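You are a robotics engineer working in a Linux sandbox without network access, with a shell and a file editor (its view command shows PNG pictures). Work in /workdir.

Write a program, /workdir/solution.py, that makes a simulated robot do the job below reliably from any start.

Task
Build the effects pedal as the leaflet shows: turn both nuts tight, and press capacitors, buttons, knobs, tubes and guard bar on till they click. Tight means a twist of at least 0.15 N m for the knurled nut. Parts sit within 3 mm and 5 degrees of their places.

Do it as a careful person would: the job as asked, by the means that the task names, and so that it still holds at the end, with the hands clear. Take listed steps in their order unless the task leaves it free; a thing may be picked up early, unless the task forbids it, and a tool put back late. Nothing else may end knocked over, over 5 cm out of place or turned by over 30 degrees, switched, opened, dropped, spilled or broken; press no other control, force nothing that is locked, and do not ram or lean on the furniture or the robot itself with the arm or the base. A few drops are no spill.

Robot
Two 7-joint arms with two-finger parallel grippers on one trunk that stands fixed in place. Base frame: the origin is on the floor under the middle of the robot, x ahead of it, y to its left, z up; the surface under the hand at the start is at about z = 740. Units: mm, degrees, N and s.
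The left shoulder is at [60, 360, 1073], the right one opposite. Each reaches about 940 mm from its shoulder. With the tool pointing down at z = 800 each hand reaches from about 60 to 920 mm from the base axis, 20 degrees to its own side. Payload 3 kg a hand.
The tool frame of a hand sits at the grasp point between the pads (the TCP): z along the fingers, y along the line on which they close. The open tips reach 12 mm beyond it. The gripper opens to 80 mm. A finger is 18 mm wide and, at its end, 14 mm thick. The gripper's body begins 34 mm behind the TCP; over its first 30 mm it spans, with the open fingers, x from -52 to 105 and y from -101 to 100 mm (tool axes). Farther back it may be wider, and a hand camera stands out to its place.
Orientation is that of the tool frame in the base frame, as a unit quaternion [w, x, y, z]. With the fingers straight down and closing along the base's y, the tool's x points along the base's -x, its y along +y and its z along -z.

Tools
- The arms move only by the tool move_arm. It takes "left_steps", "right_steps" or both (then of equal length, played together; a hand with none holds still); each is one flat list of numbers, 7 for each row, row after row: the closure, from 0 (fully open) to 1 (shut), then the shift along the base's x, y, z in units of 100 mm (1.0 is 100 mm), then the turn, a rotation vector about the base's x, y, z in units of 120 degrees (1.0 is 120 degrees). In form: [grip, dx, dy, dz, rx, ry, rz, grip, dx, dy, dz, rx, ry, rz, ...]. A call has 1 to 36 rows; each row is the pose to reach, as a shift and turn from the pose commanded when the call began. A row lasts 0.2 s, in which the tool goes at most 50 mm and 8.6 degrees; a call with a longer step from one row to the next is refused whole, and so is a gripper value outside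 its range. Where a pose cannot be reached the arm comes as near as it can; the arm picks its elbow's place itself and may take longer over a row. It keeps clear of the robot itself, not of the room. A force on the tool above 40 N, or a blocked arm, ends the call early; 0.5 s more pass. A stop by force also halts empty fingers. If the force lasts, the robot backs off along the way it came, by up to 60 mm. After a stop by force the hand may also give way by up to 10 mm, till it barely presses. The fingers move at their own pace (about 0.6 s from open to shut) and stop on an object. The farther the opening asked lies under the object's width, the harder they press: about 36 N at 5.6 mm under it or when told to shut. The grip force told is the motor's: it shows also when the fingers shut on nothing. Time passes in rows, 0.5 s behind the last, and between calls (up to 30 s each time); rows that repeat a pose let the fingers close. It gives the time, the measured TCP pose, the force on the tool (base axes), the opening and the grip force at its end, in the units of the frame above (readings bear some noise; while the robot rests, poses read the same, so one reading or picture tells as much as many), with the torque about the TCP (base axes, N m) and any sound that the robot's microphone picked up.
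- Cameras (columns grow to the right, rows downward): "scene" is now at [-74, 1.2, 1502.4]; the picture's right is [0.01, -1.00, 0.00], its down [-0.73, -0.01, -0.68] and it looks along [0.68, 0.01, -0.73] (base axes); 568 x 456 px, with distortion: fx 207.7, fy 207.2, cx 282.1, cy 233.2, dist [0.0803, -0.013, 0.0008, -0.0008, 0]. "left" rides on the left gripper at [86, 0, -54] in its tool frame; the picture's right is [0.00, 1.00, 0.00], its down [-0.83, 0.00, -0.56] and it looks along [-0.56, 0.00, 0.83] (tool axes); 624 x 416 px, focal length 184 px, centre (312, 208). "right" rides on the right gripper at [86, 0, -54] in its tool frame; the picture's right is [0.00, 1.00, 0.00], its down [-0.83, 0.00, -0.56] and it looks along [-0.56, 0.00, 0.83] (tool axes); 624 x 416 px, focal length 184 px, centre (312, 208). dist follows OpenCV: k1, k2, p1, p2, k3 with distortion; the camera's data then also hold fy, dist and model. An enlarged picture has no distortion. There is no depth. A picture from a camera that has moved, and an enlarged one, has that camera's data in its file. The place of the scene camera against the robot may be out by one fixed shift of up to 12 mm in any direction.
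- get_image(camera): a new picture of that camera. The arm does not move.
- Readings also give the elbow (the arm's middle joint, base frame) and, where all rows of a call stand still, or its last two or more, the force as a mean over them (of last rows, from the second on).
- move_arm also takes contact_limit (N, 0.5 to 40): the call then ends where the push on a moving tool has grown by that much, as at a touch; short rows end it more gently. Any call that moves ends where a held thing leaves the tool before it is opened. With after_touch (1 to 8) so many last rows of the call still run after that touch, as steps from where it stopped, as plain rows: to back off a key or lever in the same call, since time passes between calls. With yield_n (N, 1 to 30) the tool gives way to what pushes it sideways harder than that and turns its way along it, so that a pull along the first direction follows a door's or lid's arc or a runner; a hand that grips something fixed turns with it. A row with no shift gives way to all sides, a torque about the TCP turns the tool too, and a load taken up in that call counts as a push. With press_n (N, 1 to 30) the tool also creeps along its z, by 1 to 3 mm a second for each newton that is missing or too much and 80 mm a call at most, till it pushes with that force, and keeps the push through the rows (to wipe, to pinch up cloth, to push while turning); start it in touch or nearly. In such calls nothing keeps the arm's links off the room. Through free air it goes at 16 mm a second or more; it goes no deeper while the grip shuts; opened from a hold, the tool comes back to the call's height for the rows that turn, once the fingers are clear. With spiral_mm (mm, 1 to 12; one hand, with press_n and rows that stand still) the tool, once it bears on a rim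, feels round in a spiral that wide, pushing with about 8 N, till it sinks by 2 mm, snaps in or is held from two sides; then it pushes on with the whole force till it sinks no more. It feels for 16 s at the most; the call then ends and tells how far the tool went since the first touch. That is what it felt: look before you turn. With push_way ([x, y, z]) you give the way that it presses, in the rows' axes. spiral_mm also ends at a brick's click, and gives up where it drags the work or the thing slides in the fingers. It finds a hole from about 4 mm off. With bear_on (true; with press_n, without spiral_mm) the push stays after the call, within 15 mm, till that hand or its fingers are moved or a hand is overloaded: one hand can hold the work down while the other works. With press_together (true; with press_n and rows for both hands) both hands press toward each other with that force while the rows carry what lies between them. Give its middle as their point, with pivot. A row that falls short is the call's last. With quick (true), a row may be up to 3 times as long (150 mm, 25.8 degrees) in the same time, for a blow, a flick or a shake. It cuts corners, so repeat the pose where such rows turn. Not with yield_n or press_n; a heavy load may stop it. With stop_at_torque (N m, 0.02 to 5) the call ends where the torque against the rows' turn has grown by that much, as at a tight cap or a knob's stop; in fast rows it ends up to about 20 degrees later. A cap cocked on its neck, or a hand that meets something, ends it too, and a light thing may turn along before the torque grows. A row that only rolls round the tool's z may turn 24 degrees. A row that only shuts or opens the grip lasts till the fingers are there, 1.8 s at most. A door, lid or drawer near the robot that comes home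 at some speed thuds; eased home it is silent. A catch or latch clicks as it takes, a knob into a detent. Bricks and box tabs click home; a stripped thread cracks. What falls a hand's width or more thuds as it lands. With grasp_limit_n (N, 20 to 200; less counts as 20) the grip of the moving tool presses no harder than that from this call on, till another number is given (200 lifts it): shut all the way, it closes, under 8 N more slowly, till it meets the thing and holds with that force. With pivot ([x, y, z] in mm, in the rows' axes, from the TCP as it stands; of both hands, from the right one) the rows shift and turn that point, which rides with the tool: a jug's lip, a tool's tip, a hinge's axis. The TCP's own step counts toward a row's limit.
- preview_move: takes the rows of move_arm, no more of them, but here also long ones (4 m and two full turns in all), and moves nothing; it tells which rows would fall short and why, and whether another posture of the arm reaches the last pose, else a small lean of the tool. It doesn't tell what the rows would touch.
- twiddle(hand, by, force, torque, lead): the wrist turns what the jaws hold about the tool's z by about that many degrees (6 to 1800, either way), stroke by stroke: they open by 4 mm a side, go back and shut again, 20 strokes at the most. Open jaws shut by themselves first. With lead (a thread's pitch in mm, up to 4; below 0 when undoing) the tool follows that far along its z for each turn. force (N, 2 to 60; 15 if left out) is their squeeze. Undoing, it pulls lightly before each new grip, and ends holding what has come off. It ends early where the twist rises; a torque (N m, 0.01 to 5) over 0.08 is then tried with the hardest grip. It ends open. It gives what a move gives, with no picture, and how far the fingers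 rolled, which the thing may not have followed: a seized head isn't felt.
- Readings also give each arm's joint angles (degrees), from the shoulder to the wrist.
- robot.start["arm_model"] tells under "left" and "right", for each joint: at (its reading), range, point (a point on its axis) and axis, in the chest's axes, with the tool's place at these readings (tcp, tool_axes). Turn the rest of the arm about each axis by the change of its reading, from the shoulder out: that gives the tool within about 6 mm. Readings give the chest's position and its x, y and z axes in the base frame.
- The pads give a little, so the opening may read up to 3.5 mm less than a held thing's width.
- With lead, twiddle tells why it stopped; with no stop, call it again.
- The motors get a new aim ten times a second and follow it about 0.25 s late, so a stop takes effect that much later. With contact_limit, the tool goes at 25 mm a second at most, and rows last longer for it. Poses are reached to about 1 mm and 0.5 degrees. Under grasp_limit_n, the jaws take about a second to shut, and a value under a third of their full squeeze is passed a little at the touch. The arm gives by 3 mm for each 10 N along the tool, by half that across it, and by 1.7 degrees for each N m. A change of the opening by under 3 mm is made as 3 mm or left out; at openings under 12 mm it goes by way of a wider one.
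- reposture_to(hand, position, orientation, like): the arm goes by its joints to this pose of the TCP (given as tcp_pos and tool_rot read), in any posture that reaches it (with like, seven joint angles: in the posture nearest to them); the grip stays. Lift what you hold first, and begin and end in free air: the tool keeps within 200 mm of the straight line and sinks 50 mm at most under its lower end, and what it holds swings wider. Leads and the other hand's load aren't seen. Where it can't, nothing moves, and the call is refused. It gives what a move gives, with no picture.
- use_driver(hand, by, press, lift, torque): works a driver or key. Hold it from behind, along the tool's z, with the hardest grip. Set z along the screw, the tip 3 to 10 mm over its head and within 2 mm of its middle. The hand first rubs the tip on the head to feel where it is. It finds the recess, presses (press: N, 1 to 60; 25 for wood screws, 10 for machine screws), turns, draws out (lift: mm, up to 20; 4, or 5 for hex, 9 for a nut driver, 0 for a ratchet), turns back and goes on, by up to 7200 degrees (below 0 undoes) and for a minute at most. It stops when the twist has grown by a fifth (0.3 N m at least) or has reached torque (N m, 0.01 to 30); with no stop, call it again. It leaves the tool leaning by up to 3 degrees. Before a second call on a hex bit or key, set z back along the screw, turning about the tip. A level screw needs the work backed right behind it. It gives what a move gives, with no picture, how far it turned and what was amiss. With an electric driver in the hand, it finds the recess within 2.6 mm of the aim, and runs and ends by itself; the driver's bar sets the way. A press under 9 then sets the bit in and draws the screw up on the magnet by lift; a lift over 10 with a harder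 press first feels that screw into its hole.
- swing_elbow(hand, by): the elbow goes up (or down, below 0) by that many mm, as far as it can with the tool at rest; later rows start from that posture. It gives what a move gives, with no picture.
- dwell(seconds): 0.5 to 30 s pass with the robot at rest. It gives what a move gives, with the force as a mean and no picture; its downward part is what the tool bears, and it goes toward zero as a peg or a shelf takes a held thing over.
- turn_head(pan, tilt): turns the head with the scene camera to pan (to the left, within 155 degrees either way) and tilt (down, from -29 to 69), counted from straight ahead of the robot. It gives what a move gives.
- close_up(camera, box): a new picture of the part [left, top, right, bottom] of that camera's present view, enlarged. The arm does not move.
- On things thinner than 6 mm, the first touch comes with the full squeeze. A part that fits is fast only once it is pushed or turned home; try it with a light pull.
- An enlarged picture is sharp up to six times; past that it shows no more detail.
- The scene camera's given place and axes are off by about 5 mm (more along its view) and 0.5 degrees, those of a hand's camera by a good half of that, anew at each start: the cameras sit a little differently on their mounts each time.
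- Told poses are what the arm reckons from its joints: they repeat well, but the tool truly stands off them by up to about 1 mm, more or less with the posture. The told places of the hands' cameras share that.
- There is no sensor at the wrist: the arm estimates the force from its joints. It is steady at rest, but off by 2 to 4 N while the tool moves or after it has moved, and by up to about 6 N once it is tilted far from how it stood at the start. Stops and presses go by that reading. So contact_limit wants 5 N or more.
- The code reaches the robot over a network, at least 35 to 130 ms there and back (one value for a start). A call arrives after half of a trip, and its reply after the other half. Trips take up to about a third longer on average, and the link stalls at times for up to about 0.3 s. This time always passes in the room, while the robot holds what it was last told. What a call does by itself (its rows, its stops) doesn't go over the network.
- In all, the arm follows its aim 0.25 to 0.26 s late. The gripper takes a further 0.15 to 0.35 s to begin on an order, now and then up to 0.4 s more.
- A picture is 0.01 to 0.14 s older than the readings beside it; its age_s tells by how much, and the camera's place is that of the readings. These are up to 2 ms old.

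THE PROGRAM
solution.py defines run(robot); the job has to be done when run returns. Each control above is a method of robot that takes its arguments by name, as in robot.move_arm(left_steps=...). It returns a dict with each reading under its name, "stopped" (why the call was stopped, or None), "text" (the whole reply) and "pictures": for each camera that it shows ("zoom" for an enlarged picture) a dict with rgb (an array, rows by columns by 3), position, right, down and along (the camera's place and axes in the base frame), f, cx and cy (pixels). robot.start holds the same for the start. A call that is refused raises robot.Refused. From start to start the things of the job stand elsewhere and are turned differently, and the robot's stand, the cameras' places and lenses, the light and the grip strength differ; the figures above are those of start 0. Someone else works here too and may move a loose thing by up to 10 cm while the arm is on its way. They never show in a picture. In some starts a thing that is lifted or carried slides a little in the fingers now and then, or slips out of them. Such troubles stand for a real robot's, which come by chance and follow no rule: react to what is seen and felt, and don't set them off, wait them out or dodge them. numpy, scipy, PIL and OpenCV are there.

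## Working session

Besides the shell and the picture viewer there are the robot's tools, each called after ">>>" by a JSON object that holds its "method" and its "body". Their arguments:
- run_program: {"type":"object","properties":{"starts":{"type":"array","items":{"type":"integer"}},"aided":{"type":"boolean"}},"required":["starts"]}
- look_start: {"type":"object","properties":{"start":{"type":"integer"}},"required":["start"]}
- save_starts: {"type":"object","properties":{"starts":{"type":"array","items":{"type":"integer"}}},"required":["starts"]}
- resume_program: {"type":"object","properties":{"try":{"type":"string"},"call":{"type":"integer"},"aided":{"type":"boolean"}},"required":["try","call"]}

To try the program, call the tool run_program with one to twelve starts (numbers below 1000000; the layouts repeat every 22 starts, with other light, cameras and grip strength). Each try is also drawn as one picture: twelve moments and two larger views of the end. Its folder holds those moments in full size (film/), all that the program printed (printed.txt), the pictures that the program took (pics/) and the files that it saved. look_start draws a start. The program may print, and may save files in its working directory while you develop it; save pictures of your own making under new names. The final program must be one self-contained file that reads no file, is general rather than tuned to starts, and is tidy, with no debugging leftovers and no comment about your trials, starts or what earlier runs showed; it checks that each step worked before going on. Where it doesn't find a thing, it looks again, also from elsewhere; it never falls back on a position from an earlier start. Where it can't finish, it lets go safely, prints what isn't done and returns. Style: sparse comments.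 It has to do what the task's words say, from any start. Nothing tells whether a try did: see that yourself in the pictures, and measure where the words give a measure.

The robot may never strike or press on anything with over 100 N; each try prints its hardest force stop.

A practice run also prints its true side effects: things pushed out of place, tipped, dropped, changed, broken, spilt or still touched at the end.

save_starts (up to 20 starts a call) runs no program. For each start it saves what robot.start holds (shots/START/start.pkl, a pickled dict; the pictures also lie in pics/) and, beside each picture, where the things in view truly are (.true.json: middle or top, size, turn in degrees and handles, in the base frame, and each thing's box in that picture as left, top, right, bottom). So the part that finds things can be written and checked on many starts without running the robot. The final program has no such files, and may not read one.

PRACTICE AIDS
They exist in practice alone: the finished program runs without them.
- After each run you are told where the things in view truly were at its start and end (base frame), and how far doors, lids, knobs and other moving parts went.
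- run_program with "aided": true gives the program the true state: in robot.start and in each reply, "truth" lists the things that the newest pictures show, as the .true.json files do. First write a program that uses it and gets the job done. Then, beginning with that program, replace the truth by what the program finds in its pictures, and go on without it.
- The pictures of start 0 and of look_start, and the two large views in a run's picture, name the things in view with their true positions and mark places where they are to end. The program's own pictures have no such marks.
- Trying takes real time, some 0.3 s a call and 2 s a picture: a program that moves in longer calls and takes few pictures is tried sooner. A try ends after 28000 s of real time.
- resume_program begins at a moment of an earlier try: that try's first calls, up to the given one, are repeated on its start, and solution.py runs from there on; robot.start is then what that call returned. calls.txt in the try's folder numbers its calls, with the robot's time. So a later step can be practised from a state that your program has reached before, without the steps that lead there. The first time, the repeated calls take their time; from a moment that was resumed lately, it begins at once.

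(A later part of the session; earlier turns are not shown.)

```bash
cd /workdir && cat src/10_geometry.py src/20_edges.py
```

```text
from collections import Counter
from copy import copy
from functools import cache, cached_property

import cv2
import numpy as np
from scipy.spatial.transform import Rotation

X, Y, Z = np.eye(3)


def vec(*v):
    return np.array(v, float)


def norm(v):
    return float(np.linalg.norm(v))


def unit(v):
    return v / (np.linalg.norm(v, axis=-1, keepdims=True) + 1e-12)


def grid(*axes):
    return np.stack(np.meshgrid(*axes, indexing="ij"), -1).reshape(-1, len(axes)).astype(float)


def ramp(v, lo, hi):
    return np.clip((v - lo) / (hi - lo), 0, 1)


def spin(rotvec):
    return cv2.Rodrigues(np.radians(np.asarray(rotvec, float)))[0]


def turn(axis, degrees):
    return spin(unit(axis) * degrees)


def rotvec(R):
    return Rotation.from_matrix(R).as_rotvec(degrees=True)


def angle(a, b):
    return float(np.degrees(np.arccos(np.clip(unit(a) @ unit(b), -1, 1))))


def swing(a, b):
    """The smallest rotation that takes direction a to direction b."""
    axis = np.cross(a, b)
    if norm(axis) < 1e-9:
        axis = np.cross(a, X if abs(a[0]) < 0.9 * norm(a) else Y)
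    return turn(axis, angle(a, b))


def heading(degrees):
    return vec(np.cos(np.radians(degrees)), np.sin(np.radians(degrees)), 0)


def bearing(v):
    return float(np.degrees(np.arctan2(v[1], v[0])))


def wrap(degrees, period=360):
    return (degrees + period / 2) % period - period / 2


class Pose:
    def __init__(self, p=(0, 0, 0), R=None):
        self.p = np.array(p, float)
        self.R = np.eye(3) if R is None else np.array(R, float)

    def __matmul__(self, other):
        if isinstance(other, Pose):
            return Pose(self.p + self.R @ other.p, self.R @ other.R)
        return np.asarray(other, float) @ self.R.T + self.p

    @property
    def inv(self):
        return Pose(-self.R.T @ self.p, self.R.T)

    @property
    def axis(self):
        return self.R[:, 2]

    def shifted(self, d):
        return Pose(self.p + d, self.R)

    def nudged(self, d):
        return Pose(self.p + d[:3], spin(d[3:6]) @ self.R)

    def toward(self, other, share):
        return self.nudged(share * self.gap(other))

    def gap(self, other):
        return np.r_[other.p - self.p, rotvec(other.R @ self.R.T)]


class Box:
    def __init__(self, x, y, z):
        self.lo, self.hi = np.sort(np.array([x, y, z], float)).T

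    @cached_property
    def points(self):
        P = grid(*(np.linspace(a, b, int((b - a) / 12) + 2) for a, b in zip(self.lo, self.hi)))
        return P[self.distance(P) > -0.01]

    def span(self, eye, rays, inset):
        rays = np.where(abs(rays) < 1e-9, 1e-9, rays)
        a, b = (self.lo + inset - eye) / rays, (self.hi - inset - eye) / rays
        return np.minimum(a, b).max(-1), np.maximum(a, b).min(-1)

    def distance(self, P):
        d = np.maximum(self.lo - P, P - self.hi)
        return np.linalg.norm(np.maximum(d, 0), axis=-1) + np.minimum(d.max(-1), 0)


class Post:
    """An upright cylinder."""

    def __init__(self, r, z, at=(0, 0)):
        self.r, self.z, self.at = r, z, np.array(at, float)

    @cached_property
    def points(self):
        levels = np.linspace(*self.z, int((self.z[1] - self.z[0]) / 12) + 2)
        return vec(*[vec(*self.at, z) + self.r * heading(a) for z in levels for a in range(0, 360, 45)])

    def span(self, eye, rays, inset):
        e, d = eye[:2] - self.at, rays[..., :2]
        a, b = (d * d).sum(-1) + 1e-12, d @ e
        disc = b * b - a * (e @ e - (self.r - inset) ** 2)
        root = np.sqrt(np.maximum(disc, 0))
        dz = np.where(abs(rays[..., 2]) < 1e-9, 1e-9, rays[..., 2])
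        lo, hi = (self.z[0] + inset - eye[2]) / dz, (self.z[1] - inset - eye[2]) / dz
        near = np.maximum((-b - root) / a, np.minimum(lo, hi))
        far = np.minimum((-b + root) / a, np.maximum(lo, hi))
        return near, np.where(disc > 0, far, -np.inf)

    def distance(self, P):
        radial = np.linalg.norm(P[..., :2] - self.at, axis=-1) - self.r
        axial = np.maximum(self.z[0] - P[..., 2], P[..., 2] - self.z[1])
        outside = np.hypot(np.maximum(radial, 0), np.maximum(axial, 0))
        return outside + np.minimum(np.maximum(radial, axial), 0)


class Placed:
    def __init__(self, solid, pose):
        self.solid, self.pose = solid, pose

    @property
    def points(self):
        return self.pose @ self.solid.points

    def span(self, eye, rays, inset):
        return self.solid.span(self.pose.inv @ eye, rays @ self.pose.R, inset)

    def distance(self, P):
        return self.solid.distance(self.pose.inv @ P)


def hidden(P, eye, solids, inset):
    out = np.zeros(P.shape[:-1], bool)
    for solid in solids:
        near, far = solid.span(eye, P - eye, inset)
        out |= (near < far) & (near < 1) & (far > 0)
    return out


# ---------------------------------------------------------------- pictures and edge models

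# How the colour inside an edge differs from that outside it; ANY takes every contrast.
ANY, LIGHT, DARK = vec(0, 0, 0), unit(vec(1, 1, 1)), unit(vec(-1, -1, -1))
RED, GREEN, BLUE = unit(vec(2, -1, -1)), unit(vec(-1, 1.6, -0.6)), unit(vec(-1, 0, 1))
YELLOW, TEAL = unit(vec(1, 1, -2)), unit(vec(-2, 1, 1))


class Picture:
    def __init__(self, data, mount, tool, blinds):
        self.rgb = np.asarray(data["rgb"], np.float32)
        self.height, self.width = self.rgb.shape[:2]
        self.f, self.centre = float(data["f"]), vec(data["cx"], data["cy"]) - 0.5
        self.mount, self.tool, self.blinds = mount, tool, blinds
        self.soft = cv2.GaussianBlur(self.rgb, (0, 0), 0.8)

    @property
    def camera(self):
        return self.tool @ self.mount.pose

    def project(self, P):
        v = self.camera.inv @ P
        return self.centre + self.f * v[..., :2] / np.maximum(v[..., 2:], 1.0)

    def shows(self, P, border=3):
        uv, eye = self.project(P), self.camera.p
        ok = (uv > border).all(-1) & (uv < vec(self.width, self.height) - 1 - border).all(-1)
        for pose, solids in self.blinds:
            ok &= ~hidden(pose.inv @ P, pose.inv @ eye, solids, -0.7)
        return ok

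    def sample(self, uv, image=None):
        image = self.soft if image is None else image
        flat = np.asarray(uv, np.float32).reshape(-1, 2)
        grid = np.concatenate([flat, np.zeros((-len(flat) % 256 + 256, 2), np.float32)]).reshape(-1, 256, 2)
        out = cv2.remap(image, grid, None, cv2.INTER_LINEAR, borderMode=cv2.BORDER_REPLICATE)
        return out.reshape(-1, *image.shape[2:])[:len(flat)].reshape(uv.shape[:-1] + image.shape[2:])

    def colour(self, P):
        return self.sample(self.project(P))

    def light(self, P):
        return np.log(self.colour(P).mean(-1) + 4)

    @cached_property
    def tints(self):
        """Red and blue against green, and brightness against the surroundings, as logarithms."""
        logs = np.log(self.soft + 4)
        grey = cv2.resize(self.soft.mean(2), None, fx=0.25, fy=0.25, interpolation=cv2.INTER_AREA)
        around = cv2.resize(cv2.medianBlur(grey.astype(np.uint8), 31), (self.width, self.height))
        return np.dstack([logs[..., 0] - logs[..., 1], logs[..., 2] - logs[..., 1],
                          np.log((self.soft.mean(2) + 4) / (around + np.float32(4)))])

    def tint(self, P):
        return self.sample(self.project(P), self.tints) - self.mount.cast

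    def scale(self, p):
        """Pixels for each mm at p."""
        return self.f / max((self.camera.inv @ p)[2], 20.0)


class Mount:
    """Where a camera sits on its hand, and the tint in which it shows the mat."""

    def __init__(self, pose):
        self.pose, self.cast = pose, np.zeros(3)


def edge(P, along, outward, tone):
    return np.stack(np.broadcast_arrays(P, along, outward, tone), 1)


def moved(edges, pose):
    return np.concatenate([(pose @ edges[:, 0])[:, None], edges[:, 1:3] @ pose.R.T, edges[:, 3:]], 1)


def line(a, b, outward, tone, step=2.5):
    a, b = np.asarray(a, float), np.asarray(b, float)
    n = max(2, int(norm(b - a) / step))
    return edge(a + np.outer((np.arange(n) + 0.5) / n, b - a), unit(b - a), outward, tone)


def rim(r, z, tone, at=(0, 0), n=24):
    t = (np.arange(n) + 0.5) * 2 * np.pi / n
    out = np.stack([np.cos(t), np.sin(t), 0 * t], 1)
    return edge(vec(*at, z) + r * out, np.cross(Z, out), out, tone)


def arc(r, z, eye, outward, tone):
    """The part of a rim that faces the eye."""
    e = rim(r, z, tone, n=32)
    e = e[e[:, 2] @ unit(eye * vec(1, 1, 0)) > 0.25]
    e[:, 2] = outward
    return e


def frame(x, y, z, tone, step=2.5, skip=1.0):
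    sides = [line((v, y[0] + skip, z), (v, y[1] - skip, z), s * X, tone, step) for v, s in zip(x, (-1, 1))]
    sides += [line((x[0] + skip, v, z), (x[1] - skip, v, z), s * Y, tone, step) for v, s in zip(y, (-1, 1))]
    return np.concatenate(sides)


def limbs(post, eye, tone, step=1.5):
    """The two straight edges of a cylinder's silhouette."""
    d = eye[:2] - post.at
    if norm(d) < 1.2 * post.r:
        return np.zeros((0, 4, 3))
    half = np.degrees(np.arccos(post.r / norm(d)))
    sides = [heading(bearing(d) + s * half) for s in (-1, 1)]
    return np.concatenate([line(vec(*post.at, post.z[0]) + post.r * n, vec(*post.at, post.z[1]) + post.r * n,
                                n, tone, step) for n in sides])


def post_outline(post, eye, tone, n=32):
    parts = [limbs(post, eye, tone)]
    for z, sign in zip(post.z, (-1, 1)):
        e = rim(post.r, z, tone, post.at, n)
        e = e[(((eye - e[:, 0]) * e[:, 2]).sum(1) > 0) != (sign * (eye[2] - z) > 0)]
        e[:, 2] += sign * Z
        parts.append(e)
    return np.concatenate(parts)


def box_outline(box, eye, tone, step=2.5, inner=None):
    parts, ends = [], (box.lo, box.hi)
    for k in range(3):
        i, j = (k + 1) % 3, (k + 2) % 3
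        for si in (0, 1):
            for sj in (0, 1):
                a, b, out = box.lo.copy(), box.hi.copy(), np.zeros(3)
                a[i] = b[i] = ends[si][i]
                a[j] = b[j] = ends[sj][j]
                a[k], b[k], out[i], out[j] = a[k] + 1, b[k] - 1, 2 * si - 1, 2 * sj - 1
                facing = int(out[i] * (eye[i] - a[i]) > 0) + int(out[j] * (eye[j] - a[j]) > 0)
                if facing == 1 or (facing == 2 and inner is not None):
                    parts.append(line(a, b, out, tone if facing == 1 else inner, step))
    return np.concatenate(parts)


class Model:
    """A part: solids that take up room, and the edges that it shows to an eye."""

    def __init__(self, solids, edges, glass=False):
        self.solids, self.edges = solids, edges
        self.opaque = [] if glass else solids

    @cached_property
    def untoned(self):
        """The same shape, for backgrounds of any colour."""
        return Model(self.opaque, lambda eye: [e * vec(1, 1, 1, 0)[:, None] for e in self.edges(eye)])


class Trace:
    """The visible edges of a model at a pose in one picture."""

    def __init__(self, picture, model, pose):
        eye = pose.inv @ picture.camera.p
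        e = np.concatenate(model.edges(eye))
        e = e[~hidden(e[:, 0], eye, model.opaque, 0.35)]
        self.expected = len(e)
        e = e[picture.shows(pose @ e[:, 0])]
        self.picture, self.P, self.tone = picture, e[:, 0], e[:, 3]
        self.uv = picture.project(pose @ self.P)
        self.along = unit(picture.project(pose @ (self.P + 0.1 * e[:, 1])) - self.uv)
        normal = self.along[:, ::-1] * vec(1, -1)
        outward = picture.project(pose @ (self.P + 0.1 * e[:, 2])) - self.uv
        self.normal = normal * np.where((normal * outward).sum(1) < 0, -1, 1)[:, None]

    def contrast(self, reach):
        """The wanted contrast, and the plain one, at each pixel along each edge's normal."""
        s = np.arange(-reach - 3, reach + 4)
        uv = self.uv[:, None] + s[:, None] * self.normal[:, None]
        v = sum(self.picture.sample(uv + k * self.along[:, None]) for k in (-1.5, 0, 1.5)) / 3
        step = v[:, 2:-4] - v[:, 4:-2]
        ratio = step / ((v[:, :-6] + v[:, 6:]) / 2 + 14)
        free = ~self.tone.any(1)
        wanted = np.where(free[:, None], np.linalg.norm(ratio, axis=2), (ratio * self.tone[:, None]).sum(2))
        return wanted, np.linalg.norm(step, axis=2)

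    def match(self, reach, least=0.04):
        wanted, plain = self.contrast(reach + 2)
        s, rows = np.arange(-reach - 2, reach + 3), np.arange(len(wanted))
        merit = np.sqrt(np.maximum(wanted, 0)) * np.exp(-0.35 * (s / reach) ** 2)
        peak = (wanted[:, 2:-2] >= wanted[:, 1:-3]) & (wanted[:, 2:-2] >= wanted[:, 3:-1])
        k = 2 + np.argmax(merit[:, 2:-2] * peak, 1)
        self.weight = np.clip(wanted[rows, k] / least - 1, 0, 1) * peak[rows, k - 2]
        k = k + np.argmax([plain[rows, k + d] for d in (-1, 0, 1)], 0) - 1
        a, b, c = (plain[rows, k + d] for d in (-1, 0, 1))
        offset = s[k] + np.clip(0.5 * (a - c) / np.minimum(a - 2 * b + c, -1e-6), -0.7, 0.7)
        self.found = self.uv + offset[:, None] * self.normal
        return self

    def misses(self, pose):
        return ((self.picture.project(pose @ self.P) - self.found) * self.normal).sum(1)


def solve(misses, weight, spread, start, width):
    """Robust least squares; spread is how far each unknown may stray from zero."""
    x = np.array(start, float)
    r = misses(x)
    J = np.stack([(misses(x + 0.01 * d) - r) / 0.01 for d in np.eye(len(x))], 1)
    step, prior = np.zeros(len(x)), 1 / np.asarray(spread, float) ** 2
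    for k in range(8):
        w = weight / (1 + ((r + J @ step) / (width * max(1, 3 - k / 2))) ** 2) ** 2 / 4
        step = -np.linalg.solve(J.T @ (J * w[:, None]) + np.diag(prior), J.T @ (w * r) + prior * x)
    return x + step


class Fit:
    """A model's pose, drawn onto the edges in some pictures. Quality is the share of edges found.
    A held model's pose is in the tool's frame, and turns about the pads."""

    def __init__(self, model, pose, pictures, spread, reaches=(3, 1.5, 0.8, 0.5), held=False):
        def nudged(x):
            return Pose().nudged(x) @ pose if held else pose.nudged(x)

        def placed(x, picture):
            return picture.tool @ nudged(x) if held else nudged(x)

        def misses(x):
            return np.concatenate([t.misses(placed(x, t.picture)) for t in traces])

        x, self.quality, self.seen = np.zeros(6), 0.0, 0.0
        for reach in reaches:
            traces = [Trace(p, model, placed(x, p)) for p in pictures]
            expected = max(t.expected for t in traces)
            traces = [t for t in traces if len(t.P) > 3]
            if not traces:
                break
            pixels = [max(2, round(reach * t.picture.scale(placed(x, t.picture).p))) for t in traces]
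            weight = np.concatenate([t.match(n).weight for t, n in zip(traces, pixels)])
            x = solve(misses, weight, spread, x, max(1.0, np.mean(pixels) / 3))
            slack = np.concatenate([[max(1.5, 0.3 * n / reach)] * len(t.P) for t, n in zip(traces, pixels)])
            self.quality = float(np.mean(weight / (1 + (misses(x) / slack) ** 4)))
            self.seen = len(weight) / expected
        self.pose = nudged(x)


def level_shifts(radius, step):
    steps = step * np.arange(-int(radius / step), int(radius / step) + 1)
    shifts = grid(steps, steps, [0])
    return shifts[np.linalg.norm(shifts, axis=1) <= radius + 0.1]


def sweep(model, poses, pictures, shifts, step):
    """The poses, each under the shift at which its edges show most clearly; the clearest first."""
    found = []
    for pose in poses:
        total, count, least = np.zeros(len(shifts)), 0, 1
        for picture in pictures:
            trace = Trace(picture, model, pose)
            stride = 1 + trace.expected // 120
            keep = slice(None, None, stride)
            P, tone = pose @ trace.P[keep], trace.tone[keep]
            count, least = count + len(P), max(least, 0.6 * trace.expected / stride)
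            if len(P):
                uv = picture.project(P + shifts[:, None])
                across = max(1.2, 0.7 * step * picture.scale(pose.p)) * trace.normal[keep]
                inside, outside = picture.sample(uv - across), picture.sample(uv + across)
                ratio = (inside - outside) / ((inside + outside) / 2 + 14)
                wanted = np.where(tone.any(1), (ratio * tone).sum(2), 0.7 * np.linalg.norm(ratio, axis=2))
                total += np.tanh(np.maximum(wanted, -0.03) / 0.25).sum(1)
        found.append((total.max() / max(count, least), pose.shifted(shifts[total.argmax()])))
    return [pose for _, pose in sorted(found, key=lambda f: -f[0])]
```

```bash
cd /workdir && cat src/30_arms.py src/35_parts.py
```

```text
# ---------------------------------------------------------------- the arms

DOWN = np.diag([-1.0, 1.0, -1.0])
TIP, PAD, FINGER = 12.1, 8.75, 14.1
EYE = vec(85.7, 0, -53.8)


class Trouble(Exception):
    """Something went otherwise than planned."""


class Lost(Trouble):
    """Things are no longer where they were seen."""


class Stuck(Exception):
    """The job can't be finished."""


def downward(yaw):
    return turn(Z, yaw) @ DOWN


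def hand_solids(width):
    steps = ((0, FINGER, -6.4, TIP), (8, 20, -15, -6.4), (9, 26, -34, -15))
    fingers = [Box((-PAD, PAD), (s * (width / 2 + a), s * (width / 2 + b)), (lo, hi))
               for s in (-1, 1) for a, b, lo, hi in steps]
    return fingers + [Box((-12, 12), (-101, 101), (-50, -34)), Box((-20, 20), (-101, 101), (-110, -50))]


def wrist_solids():
    return [Box((-52, 0), (-18, 18), (-90, -42)), Box((70, 106), (-13, 13), (-88, -44)), Post(48, (-135, -110)),
            Post(88, (-260, -135))]


@cache
def finger_points(width):
    levels = ((TIP, 4.5, 0, FINGER), (10.8, 7.4, 0, FINGER), (7.5, PAD, 0, FINGER), (3, PAD, 0, FINGER),
              (-2, PAD, 0, FINGER), (-7, PAD, 0, 15), (-14, 10, 12, 20), (-22, 11, 10, 26), (-29, 11, 10, 26))
    return vec(*[(u * x, s * (width / 2 + y), z) for z, x, a, b in levels for s in (-1, 1)
                 for u in (-1, -0.35, 0.35, 1) for y in np.linspace(a, b, 4)])


def body_points():
    levels = ((11, -34, 88), (14, -46, 100), (16, -56, 101), (18, -66, 101), (20, -78, 101), (22, -89, 101), (23, -100, 101))
    P = [(s * x, y, z) for x, z, end in levels for s in (-1, 1) for y in np.linspace(-end, end, 19)]
    P += [(0, y, -34) for y in np.linspace(-88, 88, 19)] + [(0, s * end, z) for _, z, end in levels for s in (-1, 1)]
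    P += list(grid((-28, -40, -52), (-18, -6, 6, 18), (-42, -58, -74, -90)))
    P += [(x, y, z) for x, z in ((88, -44), (79, -51), (70, -58), (97, -58), (84, -66), (106, -72), (60, -72), (48, -77), (36, -82))
          for y in (-13, 0, 13)]
    P += [r * heading(a) + z * Z for r, z in ((48, -110), (88, -135), (60, -200)) for a in range(0, 360, 15)]
    return vec(*P)


BODY = body_points()


class Arm:
    def __init__(self, rig, name):
        self.rig, self.robot, self.name = rig, rig.robot, name
        self.side = 1 if name == "left" else -1
        start = self.robot.start
        chest = Pose(start["chest position"], np.array(start["chest axes"]).T)
        self.shoulder = chest @ start["arm_model"][name]["point"][0]
        self.lens = start["pictures"][name]
        axes = Rotation.from_matrix(vec(*(self.lens[key] for key in ("right", "down", "along"))).T)
        self.mount = Mount(self.pose.inv @ Pose(self.lens["position"], axes.as_matrix()))
        self.opening, self.squeeze, self.parked = 80.0, 200, False
        self.load = self.grasp = self.in_hand = self.origin = None
        self.failures = []

    def reading(self, key):
        return self.rig.state[f"{self.name}_{key}"]

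    @property
    def pose(self):
        w, x, y, z = self.reading("tool_rot")
        return Pose(self.reading("tcp_pos"), Rotation.from_quat([x, y, z, w]).as_matrix())

    @property
    def width(self):
        return float(self.reading("width"))

    @property
    def force(self):
        return np.array(self.reading("contact_force"), float)

    @property
    def wound(self):
        """How far the last joint is from the middle of its range, counted like a yaw."""
        return self.side * (self.reading("joint angles")[6] + 45)

    def azimuth(self, p):
        return bearing(p - self.shoulder)

    def wrist(self, pose):
        """The tool's lean, its yaw, and how far that yaw is from the middle of the last joint's range."""
        tilt, azimuth = swing(-Z, pose.axis), self.azimuth(pose.p - 207 * pose.axis)
        lean, bias = rotvec(tilt), 0.2 * self.wound
        middle = azimuth - 45 * self.side - 0.9 * lean @ heading(azimuth)
        off = wrap(bearing(-(tilt.T @ pose.R)[:, 0]) - middle - bias) + bias
        return lean, middle + off, off

    def slack(self, pose):
        """How much further the arm could stretch, in mm."""
        d = pose.p - 207 * pose.axis - self.shoulder
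        along = d @ pose.axis
        return 719 - np.hypot(along, norm(d - along * pose.axis) - 88)

    def strain(self, pose):
        """How awkward the pose is for the arm; infinite if it is out of reach."""
        if pose.axis[2] > -0.5 or not 4 < (slack := self.slack(pose)) < 500:
            return np.inf
        twist, across = abs(self.wrist(pose)[2]), -self.side * pose.p[1]
        if twist > 142 or across > 320:
            return np.inf
        return float(3 * ramp(slack, 35, 0) + 3 * ramp(slack, 450, 500) + twist / 150 + 3 * ramp(twist, 110, 142)
                     + 6 * ramp(across, 60, 320) + 3 * (1 + pose.axis[2]))

    def dread(self, pose):
        """A cost for each time that the arm has failed at much the same pose."""
        return 5 * sum(norm(gap[:3]) < 15 and norm(gap[3:]) < 14 for gap in map(pose.gap, self.failures))

    def between(self, a, b, shares):
        (lean0, yaw0, _), (lean1, yaw1, _) = self.wrist(a), self.wrist(b)
        return [Pose(a.p + s * (b.p - a.p), spin(lean0 + s * (lean1 - lean0)) @ downward(yaw0 + s * (yaw1 - yaw0)))
                for s in shares]

    def leg(self, a, b, step):
        (lean0, yaw0, _), (lean1, yaw1, _) = self.wrist(a), self.wrist(b)
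        n = max(norm(b.p - a.p) / step, (norm(lean1 - lean0) + 1.1 * abs(yaw1 - yaw0)) / 8)
        pace = np.ones(int(np.ceil(n + 1e-6)))
        if n > 2 and step > 10:
            pace = np.r_[0.5, pace[1:], 0.5]
        return self.between(a, b, np.cumsum(pace) / pace.sum())

    def rows(self, poses):
        start = self.pose
        return [float(v) for pose in poses for v in (1 - self.opening / 80, *(start.gap(pose) / np.repeat([100, 120], 3)))]

    def play(self, poses, **options):
        self.parked = False
        reply = self.rig.call("move_arm", **{self.name + "_steps": self.rows(poses)}, **options)
        for arm in self.rig.arms:
            if arm.load and (arm.width < 0.7 * arm.grasp.least or arm is self and "left the tool" in reply["text"]):
                name, arm.load = arm.load.kind.name, None
                raise Lost(f"the {name} slipped out of the {arm.name} hand")
        return reply

    def path(self, goals, step):
        stops = [self.pose, *goals]
        return [pose for a, b in zip(stops, goals) for pose in self.leg(a, b, step)]

    def move(self, *goals, step=45, **options):
        """Goes through the goals; tells whether it got to the last one unstopped."""
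        path = self.path(goals, step)
        while path:
            n = 1
            while n < min(35, len(path)) and norm(self.pose.gap(path[n])[3:]) < 160:
                n += 1
            rows, path = path[:n], path[n:]
            reply = self.play(rows + rows[-1:], **options)
            miss = self.pose.gap(rows[-1])
            if reply["stopped"] or norm(miss[:3]) > 4 or norm(miss[3:]) > 1.5:
                return False
        return True

    def approach(self, goal, way=-Z, stages=(5, 2, 0)):
        """Nears a goal along one way in stages, each of which works off what the joints' friction has left."""
        for short in stages:
            self.move(goal.shifted(-short * way), step=20)

    @property
    def twisted(self):
        return abs(self.reading("joint angles")[2]) > 70

    def untwist(self):
        """Brings the elbow back up over the line from the shoulder to the hand."""
        like = [-self.side * self.azimuth(self.pose.p), 5, 0, 130, 0, 50, 0]
        try:
            self.rig.call("reposture_to", hand=self.name, position=list(self.reading("tcp_pos")),
                          orientation=list(self.reading("tool_rot")), like=like)
        except Trouble as refusal:
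            log('refused', refusal)  #DEV
            self.rig.call("swing_elbow", hand=self.name, by=150)

    def roll(self, p, off):
        """Turns the tool, upright at a point, to a place in the last joint's range; gives how far it turned."""
        _, yaw, before = self.wrist(self.pose)
        self.move(Pose(p, downward(yaw - before + off)))
        return self.wrist(self.pose)[2] - before

    def grip(self, opening, squeeze=200):
        self.opening = float(np.clip(opening, 0, 80))
        options = {"grasp_limit_n": squeeze} if squeeze != self.squeeze else {}
        self.squeeze = squeeze
        self.play([self.pose] * 3, **options)
        return self.width

    def look(self, points, margin=0.0):
        """An enlarged picture that takes in the points."""
        height, width = self.lens["rgb"].shape[:2]
        v = (self.pose @ self.mount.pose).inv @ np.reshape(points, (-1, 3))
        depth = np.maximum(v[:, 2:], 30)
        uv = vec(self.lens["cx"], self.lens["cy"]) + self.lens["f"] * v[:, :2] / depth
        pad = self.lens["f"] * margin / depth * np.linalg.norm(v, axis=1, keepdims=True) / depth
        lo, hi, full = (uv - pad).min(0), (uv + pad).max(0), vec(width, height)
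        size = full * np.clip(((hi - lo) / full).max(), 1 / 6, 1)
        corner = np.clip((lo + hi - size) / 2, 0, full - size)
        reply = self.rig.call("close_up", camera=self.name, box=[int(round(v)) for v in (*corner, *(corner + size))])
        blinds = [(arm.pose, hand_solids(arm.width)) for arm in self.rig.arms]
        picture = Picture(reply["pictures"]["zoom"], self.mount, self.pose, blinds)
        note_picture(picture, self)  #DEV
        return picture


class Rig:
    def __init__(self, robot):
        self.robot, self.state, self.heard = robot, dict(robot.start), ""
        self.arms = self.left, self.right = Arm(self, "left"), Arm(self, "right")

    def other(self, arm):
        return self.right if arm is self.left else self.left

    def call(self, tool, **arguments):
        try:
            reply = getattr(self.robot, tool)(**arguments)
        except self.robot.Refused as refusal:
            raise Trouble(f"{tool} was refused: {refusal}") from refusal
        self.state.update(reply)
        self.heard += reply["text"]
        note_call(tool, arguments, reply)  #DEV
        return reply


# ---------------------------------------------------------------- the parts
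# Pedal frame: x from the switches toward the tubes, z up from the underside of the base.

SIDES = (-1, 1)
SWITCHES = [(-36, 52 * s) for s in SIDES]


def like(tint, red, blue, width):
    return np.exp(-((tint[..., 0] - red) ** 2 + (tint[..., 1] - blue) ** 2) / width ** 2)


def wooden(tint):
    return like(tint, 0.32, -0.45, 0.2)


def metallic(tint):
    return np.maximum(like(tint, 0.12, -0.09, 0.1), ramp(abs(tint[..., 2]), 0.2, 0.4) * like(tint, 0.1, -0.08, 0.22))


class Kind(Model):
    """A sort of part. The cue rates tints for it and is high at its spots, over a patch of the given radius.
    Rests are the attitudes in which it can lie, each with the height of its origin. Other things can lie on its deck."""

    def __init__(self, name, solids, edges, cue, spots, patch, size, rests, glass=False, deck=None):
        super().__init__(solids, edges, glass)
        self.name, self.cue, self.spots, self.patch = name, cue, vec(*spots), patch
        self.size, self.rests, self.big, self.deck = size, rests, size > 50, deck
        self.points, self.round = np.concatenate([solid.points for solid in solids]), False

    def distance(self, P):
        return np.min([solid.distance(P) for solid in self.solids], 0)


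def yawed(height, step, span=360, R=np.eye(3)):
    return [(turn(Z, yaw) @ R, height) for yaw in np.arange(0, span, step)]


def round_kind(name, r, half, edges, cue, spots, patch, solids=None):
    rests = [(np.eye(3), half)] + yawed(r, 12, 360 if solids else 180, turn(Y, 90))
    kind = Kind(name, solids or [Post(r, (-half, half))], edges, cue, spots, patch, np.hypot(r, half), rests, bool(solids))
    kind.round, kind.radius, kind.half = True, r, half
    return kind


def plain_kind(name, r, half, bevel, tone, cue):
    post = Post(r - 0.1, (bevel - half, half - bevel))
    spots = [0.8 * r * heading(a) + s * half * Z for a in range(0, 360, 60) for s in (-0.7, 0, 0.5)]
    kind = round_kind(name, r, half, lambda eye: [post_outline(post, eye, tone)], cue, spots, r - 1.5)
    kind.opaque = []
    return kind


def base_kind():
    slabs = [Box((-62, 62), (-80, 80), (0, 5)), Box((-59, 59), (-77, 77), (0, 12))]
    bodies = [Box((x - 9.8, x + 9.8), (y - 9.7, y + 9.7), (12, 45)) for x, y in SWITCHES]
    stems = [Post(r, z, at) for at in SWITCHES for r, z in ((6, (45, 59)), (4, (59, 68)))]
    bracket = [Box((-52.5, -15.5), (20.7 * s, 23.5 * s), (12, 18.5)) for s in SIDES]
    bracket += [Box((-34 + 15.7 * t, -34 + 18.5 * t), (10.1 * s, 23.5 * s), (12, 18.5)) for s in SIDES for t in SIDES]
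    standoffs = [Post(4, (12, 17), (x, 62.5 * s)) for x in (4, 48) for s in SIDES]
    pins = [Post(2, (17, 26), (4, 62.5 * s)) for s in SIDES]

    def edges(eye):
        return ([frame((-62, 62), (-80, 80), 4.8, LIGHT, 4)] + [box_outline(b, eye, BLUE) for b in bodies]
                + [box_outline(b, eye, DARK) for b in bracket] + [limbs(p, eye, ANY) for p in stems]
                + [post_outline(p, eye, YELLOW, 12) for p in standoffs])

    return Kind("base", slabs + bodies + stems + bracket + standoffs + pins, edges,
                lambda t: np.maximum(like(t, 0.12, -0.09, 0.12), ramp(t[..., 2], 0.2, 0.4)),
                grid((-8, 8), (-30, 0, 30), [12]), 65, 120, yawed(0, 5), deck=slabs[1])


def board_kind():
    plate = Box((-28, 28), (-68, 68), (0, 2))
    sockets = [Post(11, (2, 22), (14, 24 * s)) for s in SIDES]
    pots, bushes, shafts = ([Post(r, z, (-19, y)) for y in (-44, 0, 44)]
                            for r, z in ((8, (2, 14)), (4.4, (14, 31)), (3, (31, 42.5))))
    rings = [Post(9.6, (2, 7), (14, 53 * s)) for s in SIDES]

    def edges(eye):
        return ([box_outline(plate, eye, GREEN)] + [post_outline(p, eye, ANY) for p in sockets + pots]
                + [post_outline(p, eye, ANY, 12) for p in shafts] + [limbs(p, eye, YELLOW) for p in bushes]
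                + [rim(7.1, 22, DARK, p.at) for p in sockets] + [post_outline(p, eye, -GREEN) for p in rings]
                + [rim(2.7, 2, -GREEN, (-22, 62.5 * s), 12) for s in SIDES])

    return Kind("circuit board", [plate] + sockets + pots + bushes + shafts + rings, edges,
                lambda t: ramp(-t[..., 1], 0.1, 0.22) * ramp(-t[..., 0], -0.08, 0.04),
                grid([-3], (-60, -22, 0, 22, 60), [2]), 55, 80, yawed(4, 6), deck=plate)


def cover_kind():
    shell = Box((-62, 62), (-80, 80), (0, 41.5))
    bushes = [Post(7, (41.5, 46.5), (40, 58 * s)) for s in SIDES]
    holes = [rim(6.8, 41.5, -RED, at) for at in SWITCHES] + [rim(5.4, 41.5, -RED, (7, y), 16) for y in (-44, 0, 44)]
    holes += [rim(12.4, 41.5, -RED, (40, 24 * s), 36) for s in SIDES]
    holes += [rim(r, 46.5, tone, p.at, n) for p in bushes for r, tone, n in ((7, -RED, 20), (3.5, DARK, 12))]
    return Kind("cover", [shell] + bushes, lambda eye: [box_outline(shell, eye, RED, 4)] + holes,
                lambda t: ramp(t[..., 0], 0.55, 0.8), grid((-20, 20), (-70, -20, 20, 70), [41.5]), 70, 110, yawed(0, 5),
                deck=shell)


def stand_kind():
    posts = [Post(10.75, (0, 10.5), (0, 58 * s)) for s in SIDES]
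    spots = [vec(*p.at, 10.5) + 8 * heading(a) for p in posts for a in range(0, 360, 60)]
    return Kind("stand", posts, lambda eye: [post_outline(p, eye, YELLOW) for p in posts], wooden, spots, 9, 70,
                yawed(0, 4, 180))


def bar_kind():
    half = vec((0, 46, 19), (0, 54.5, 15.5), (0, 58, 7), (0, 58, -29))
    corners = np.vstack([half[::-1] * vec(1, -1, 1), half])
    rods = [Placed(Post(3.2, (0, norm(b - a))), Pose(a, swing(Z, b - a))) for a, b in zip(corners, corners[1:])]
    collars = [Post(5.5, (-32, -29), (0, 58 * s)) for s in SIDES]
    solids = [Placed(Post(4, (-52, 52)), Pose(19 * Z, turn(X, 90)))] + [Post(4, (-40, 19), post.at) for post in collars]

    def edges(eye):
        return ([moved(limbs(rod.solid, rod.pose.inv @ eye, -BLUE), rod.pose) for rod in rods]
                + [post_outline(post, eye, ANY, 16) for post in collars])

    spots = np.vstack([grid([0], range(-40, 41, 10), [19]), grid([0], (-58, 58), range(-30, 11, 10))])
    kind = Kind("guard bar", solids, edges, metallic, spots, 22, 74, yawed(4.5, 4, 360, turn(Y, 90)))
    kind.opaque = rods
    return kind


def leaflet_kind():
    up = turn(Y, 28) @ Z
    edges = [line(-211 * Y, 211 * Y, -up, -YELLOW, 8)]
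    edges += [line(211 * s * Y, 211 * s * Y + 250 * up, s * Y, LIGHT, 8) for s in SIDES]
    board = Placed(Box((-2, 60), (-213, 213), (-3, 320)), Pose(R=turn(Y, 28)))
    return Kind("leaflet", [board], lambda eye: edges, None, [], 0, 400, yawed(0, 4, 49, turn(Z, -24)), True)


def transformer_kind():
    core, tape = Box((-14.75, 14.75), (-19.8, 19.8), (-11.7, 11.6)), Box((-15.1, 15.1), (-20, 20), (-12.1, 12.1))
    corners = vec((-15.1, -12.1), (15.1, -12.1), (15.1, 12.1), (-15.1, 12.1))
    band = [line((a[0], 8.76 * s, a[1]), (b[0], 8.76 * s, b[1]), s * Y, YELLOW, 2)
            for a, b in zip(corners, np.roll(corners, 1, 0)) for s in SIDES]

    def edges(eye):
        dark, yellow = box_outline(core, eye, DARK, 2), box_outline(tape, eye, YELLOW, 2)
        return [dark[abs(dark[:, 0, 1]) > 9.5], yellow[abs(yellow[:, 0, 1]) < 8]] + band

    kind = Kind("transformer", [Box((-15, 15), (-20, 20), (-12, 12))], edges, lambda t: ramp(-t[..., 1], 0.6, 0.9),
                grid((-8, 0, 8), (-4, 4), (-6, 6)), 9, 28,
                yawed(12, 9, 180) + yawed(15, 9, 180, turn(Y, 90)) + yawed(20, 9, 180, turn(X, 90)))
    kind.opaque = [core]
    return kind


def nut_kind():
    def edges(eye):
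        face = 5 if eye[2] > 0 else -5
        side = post_outline(Post(11.6, (-5, 5)), eye, ANY, 16)
        return [rim(11.6, face, ANY, n=32), rim(6.86, face, ANY), side[side[:, 0, 2] != face]]

    def cue(t):
        return np.maximum(like(t, 0.12, -0.09, 0.1), ramp(t[..., 2], 0.2, 0.4) * like(t, 0.12, -0.09, 0.2))

    kind = round_kind("nut", 12, 5, edges, cue, [9.3 * heading(a) + 5 * Z for a in range(0, 360, 45)], 11)
    kind.opaque = []
    return kind


def tube_kind():
    def edges(eye):
        discs = [arc(8.85, 12.8 * end + 0.6 * s, eye, s * Z, LIGHT) for end in SIDES for s in SIDES]
        return discs + [limbs(Post(10.6, (-15, 17)), eye, ANY, 2.5), limbs(Post(6.9, (-9, 10)), eye, DARK, 2.5),
                        limbs(Post(6.4, (-23, -19.6)), eye, DARK, 1), arc(6.4, -22.4, eye, -Z, DARK),
                        arc(10.3, 17.8, eye, -Z, ANY), arc(8, 25.4, eye, Z, ANY)]

    solids = [Post(6.5, (-27, -17)), Post(10.3, (-17, 19)), Post(7, (19, 31))]
    return round_kind("tube", 10.3, 27, edges, lambda t: ramp(-t[..., 2], 0, 0.25) * like(t, 0.12, -0.1, 0.25),
                      grid([0], [0], (-7, -2, 3, 8)), 9, solids)


def pad_model(width):
    edges = []
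    for s in SIDES:
        def y(v):
            return s * (width / 2 + v)

        edges += [line((PAD, y(9.32), -5), (PAD, y(9.32), 6), s * Y, DARK, 0.7),
                  line((-7, y(8.55), -6.4), (6, y(8.55), -6.4), s * Y, DARK, 0.8),
                  line((7.1, y(1), 9.85), (7.1, y(8), 9.85), Z, DARK, 0.7),
                  line((-PAD, y(1), -6.45), (-PAD, y(7), -6.45), -X, DARK, 0.7)]
    return Model([], lambda eye: edges)


BASE, BOARD, COVER, STAND, BAR = base_kind(), board_kind(), cover_kind(), stand_kind(), bar_kind()
LEAFLET, TRANSFORMER, NUT, TUBE = leaflet_kind(), transformer_kind(), nut_kind(), tube_kind()
CAPACITOR = plain_kind("capacitor", 7, 10, 0.1, BLUE, lambda t: ramp(t[..., 1] - t[..., 0], 0.2, 0.45))
BUTTON = plain_kind("button", 11.5, 7.5, 0.25, DARK, lambda t: ramp(-t[..., 2], 0.2, 0.45) * like(t, 0.12, -0.1, 0.3))
CREAM_KNOB = plain_kind("cream knob", 9.5, 8.5, 0.5, ANY, lambda t: like(t, 0.17, -0.26, 0.13) * ramp(t[..., 2], -0.4, 0))
YELLOW_KNOB = plain_kind("yellow knob", 9.5, 8.5, 0.5, YELLOW, lambda t: ramp(-t[..., 1], 0.6, 0.9))
TEAL_KNOB = plain_kind("teal knob", 9.5, 8.5, 0.5, TEAL, lambda t: ramp(-t[..., 0], 0.1, 0.3) * like(t, t[..., 0], -0.1, 0.3))
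```

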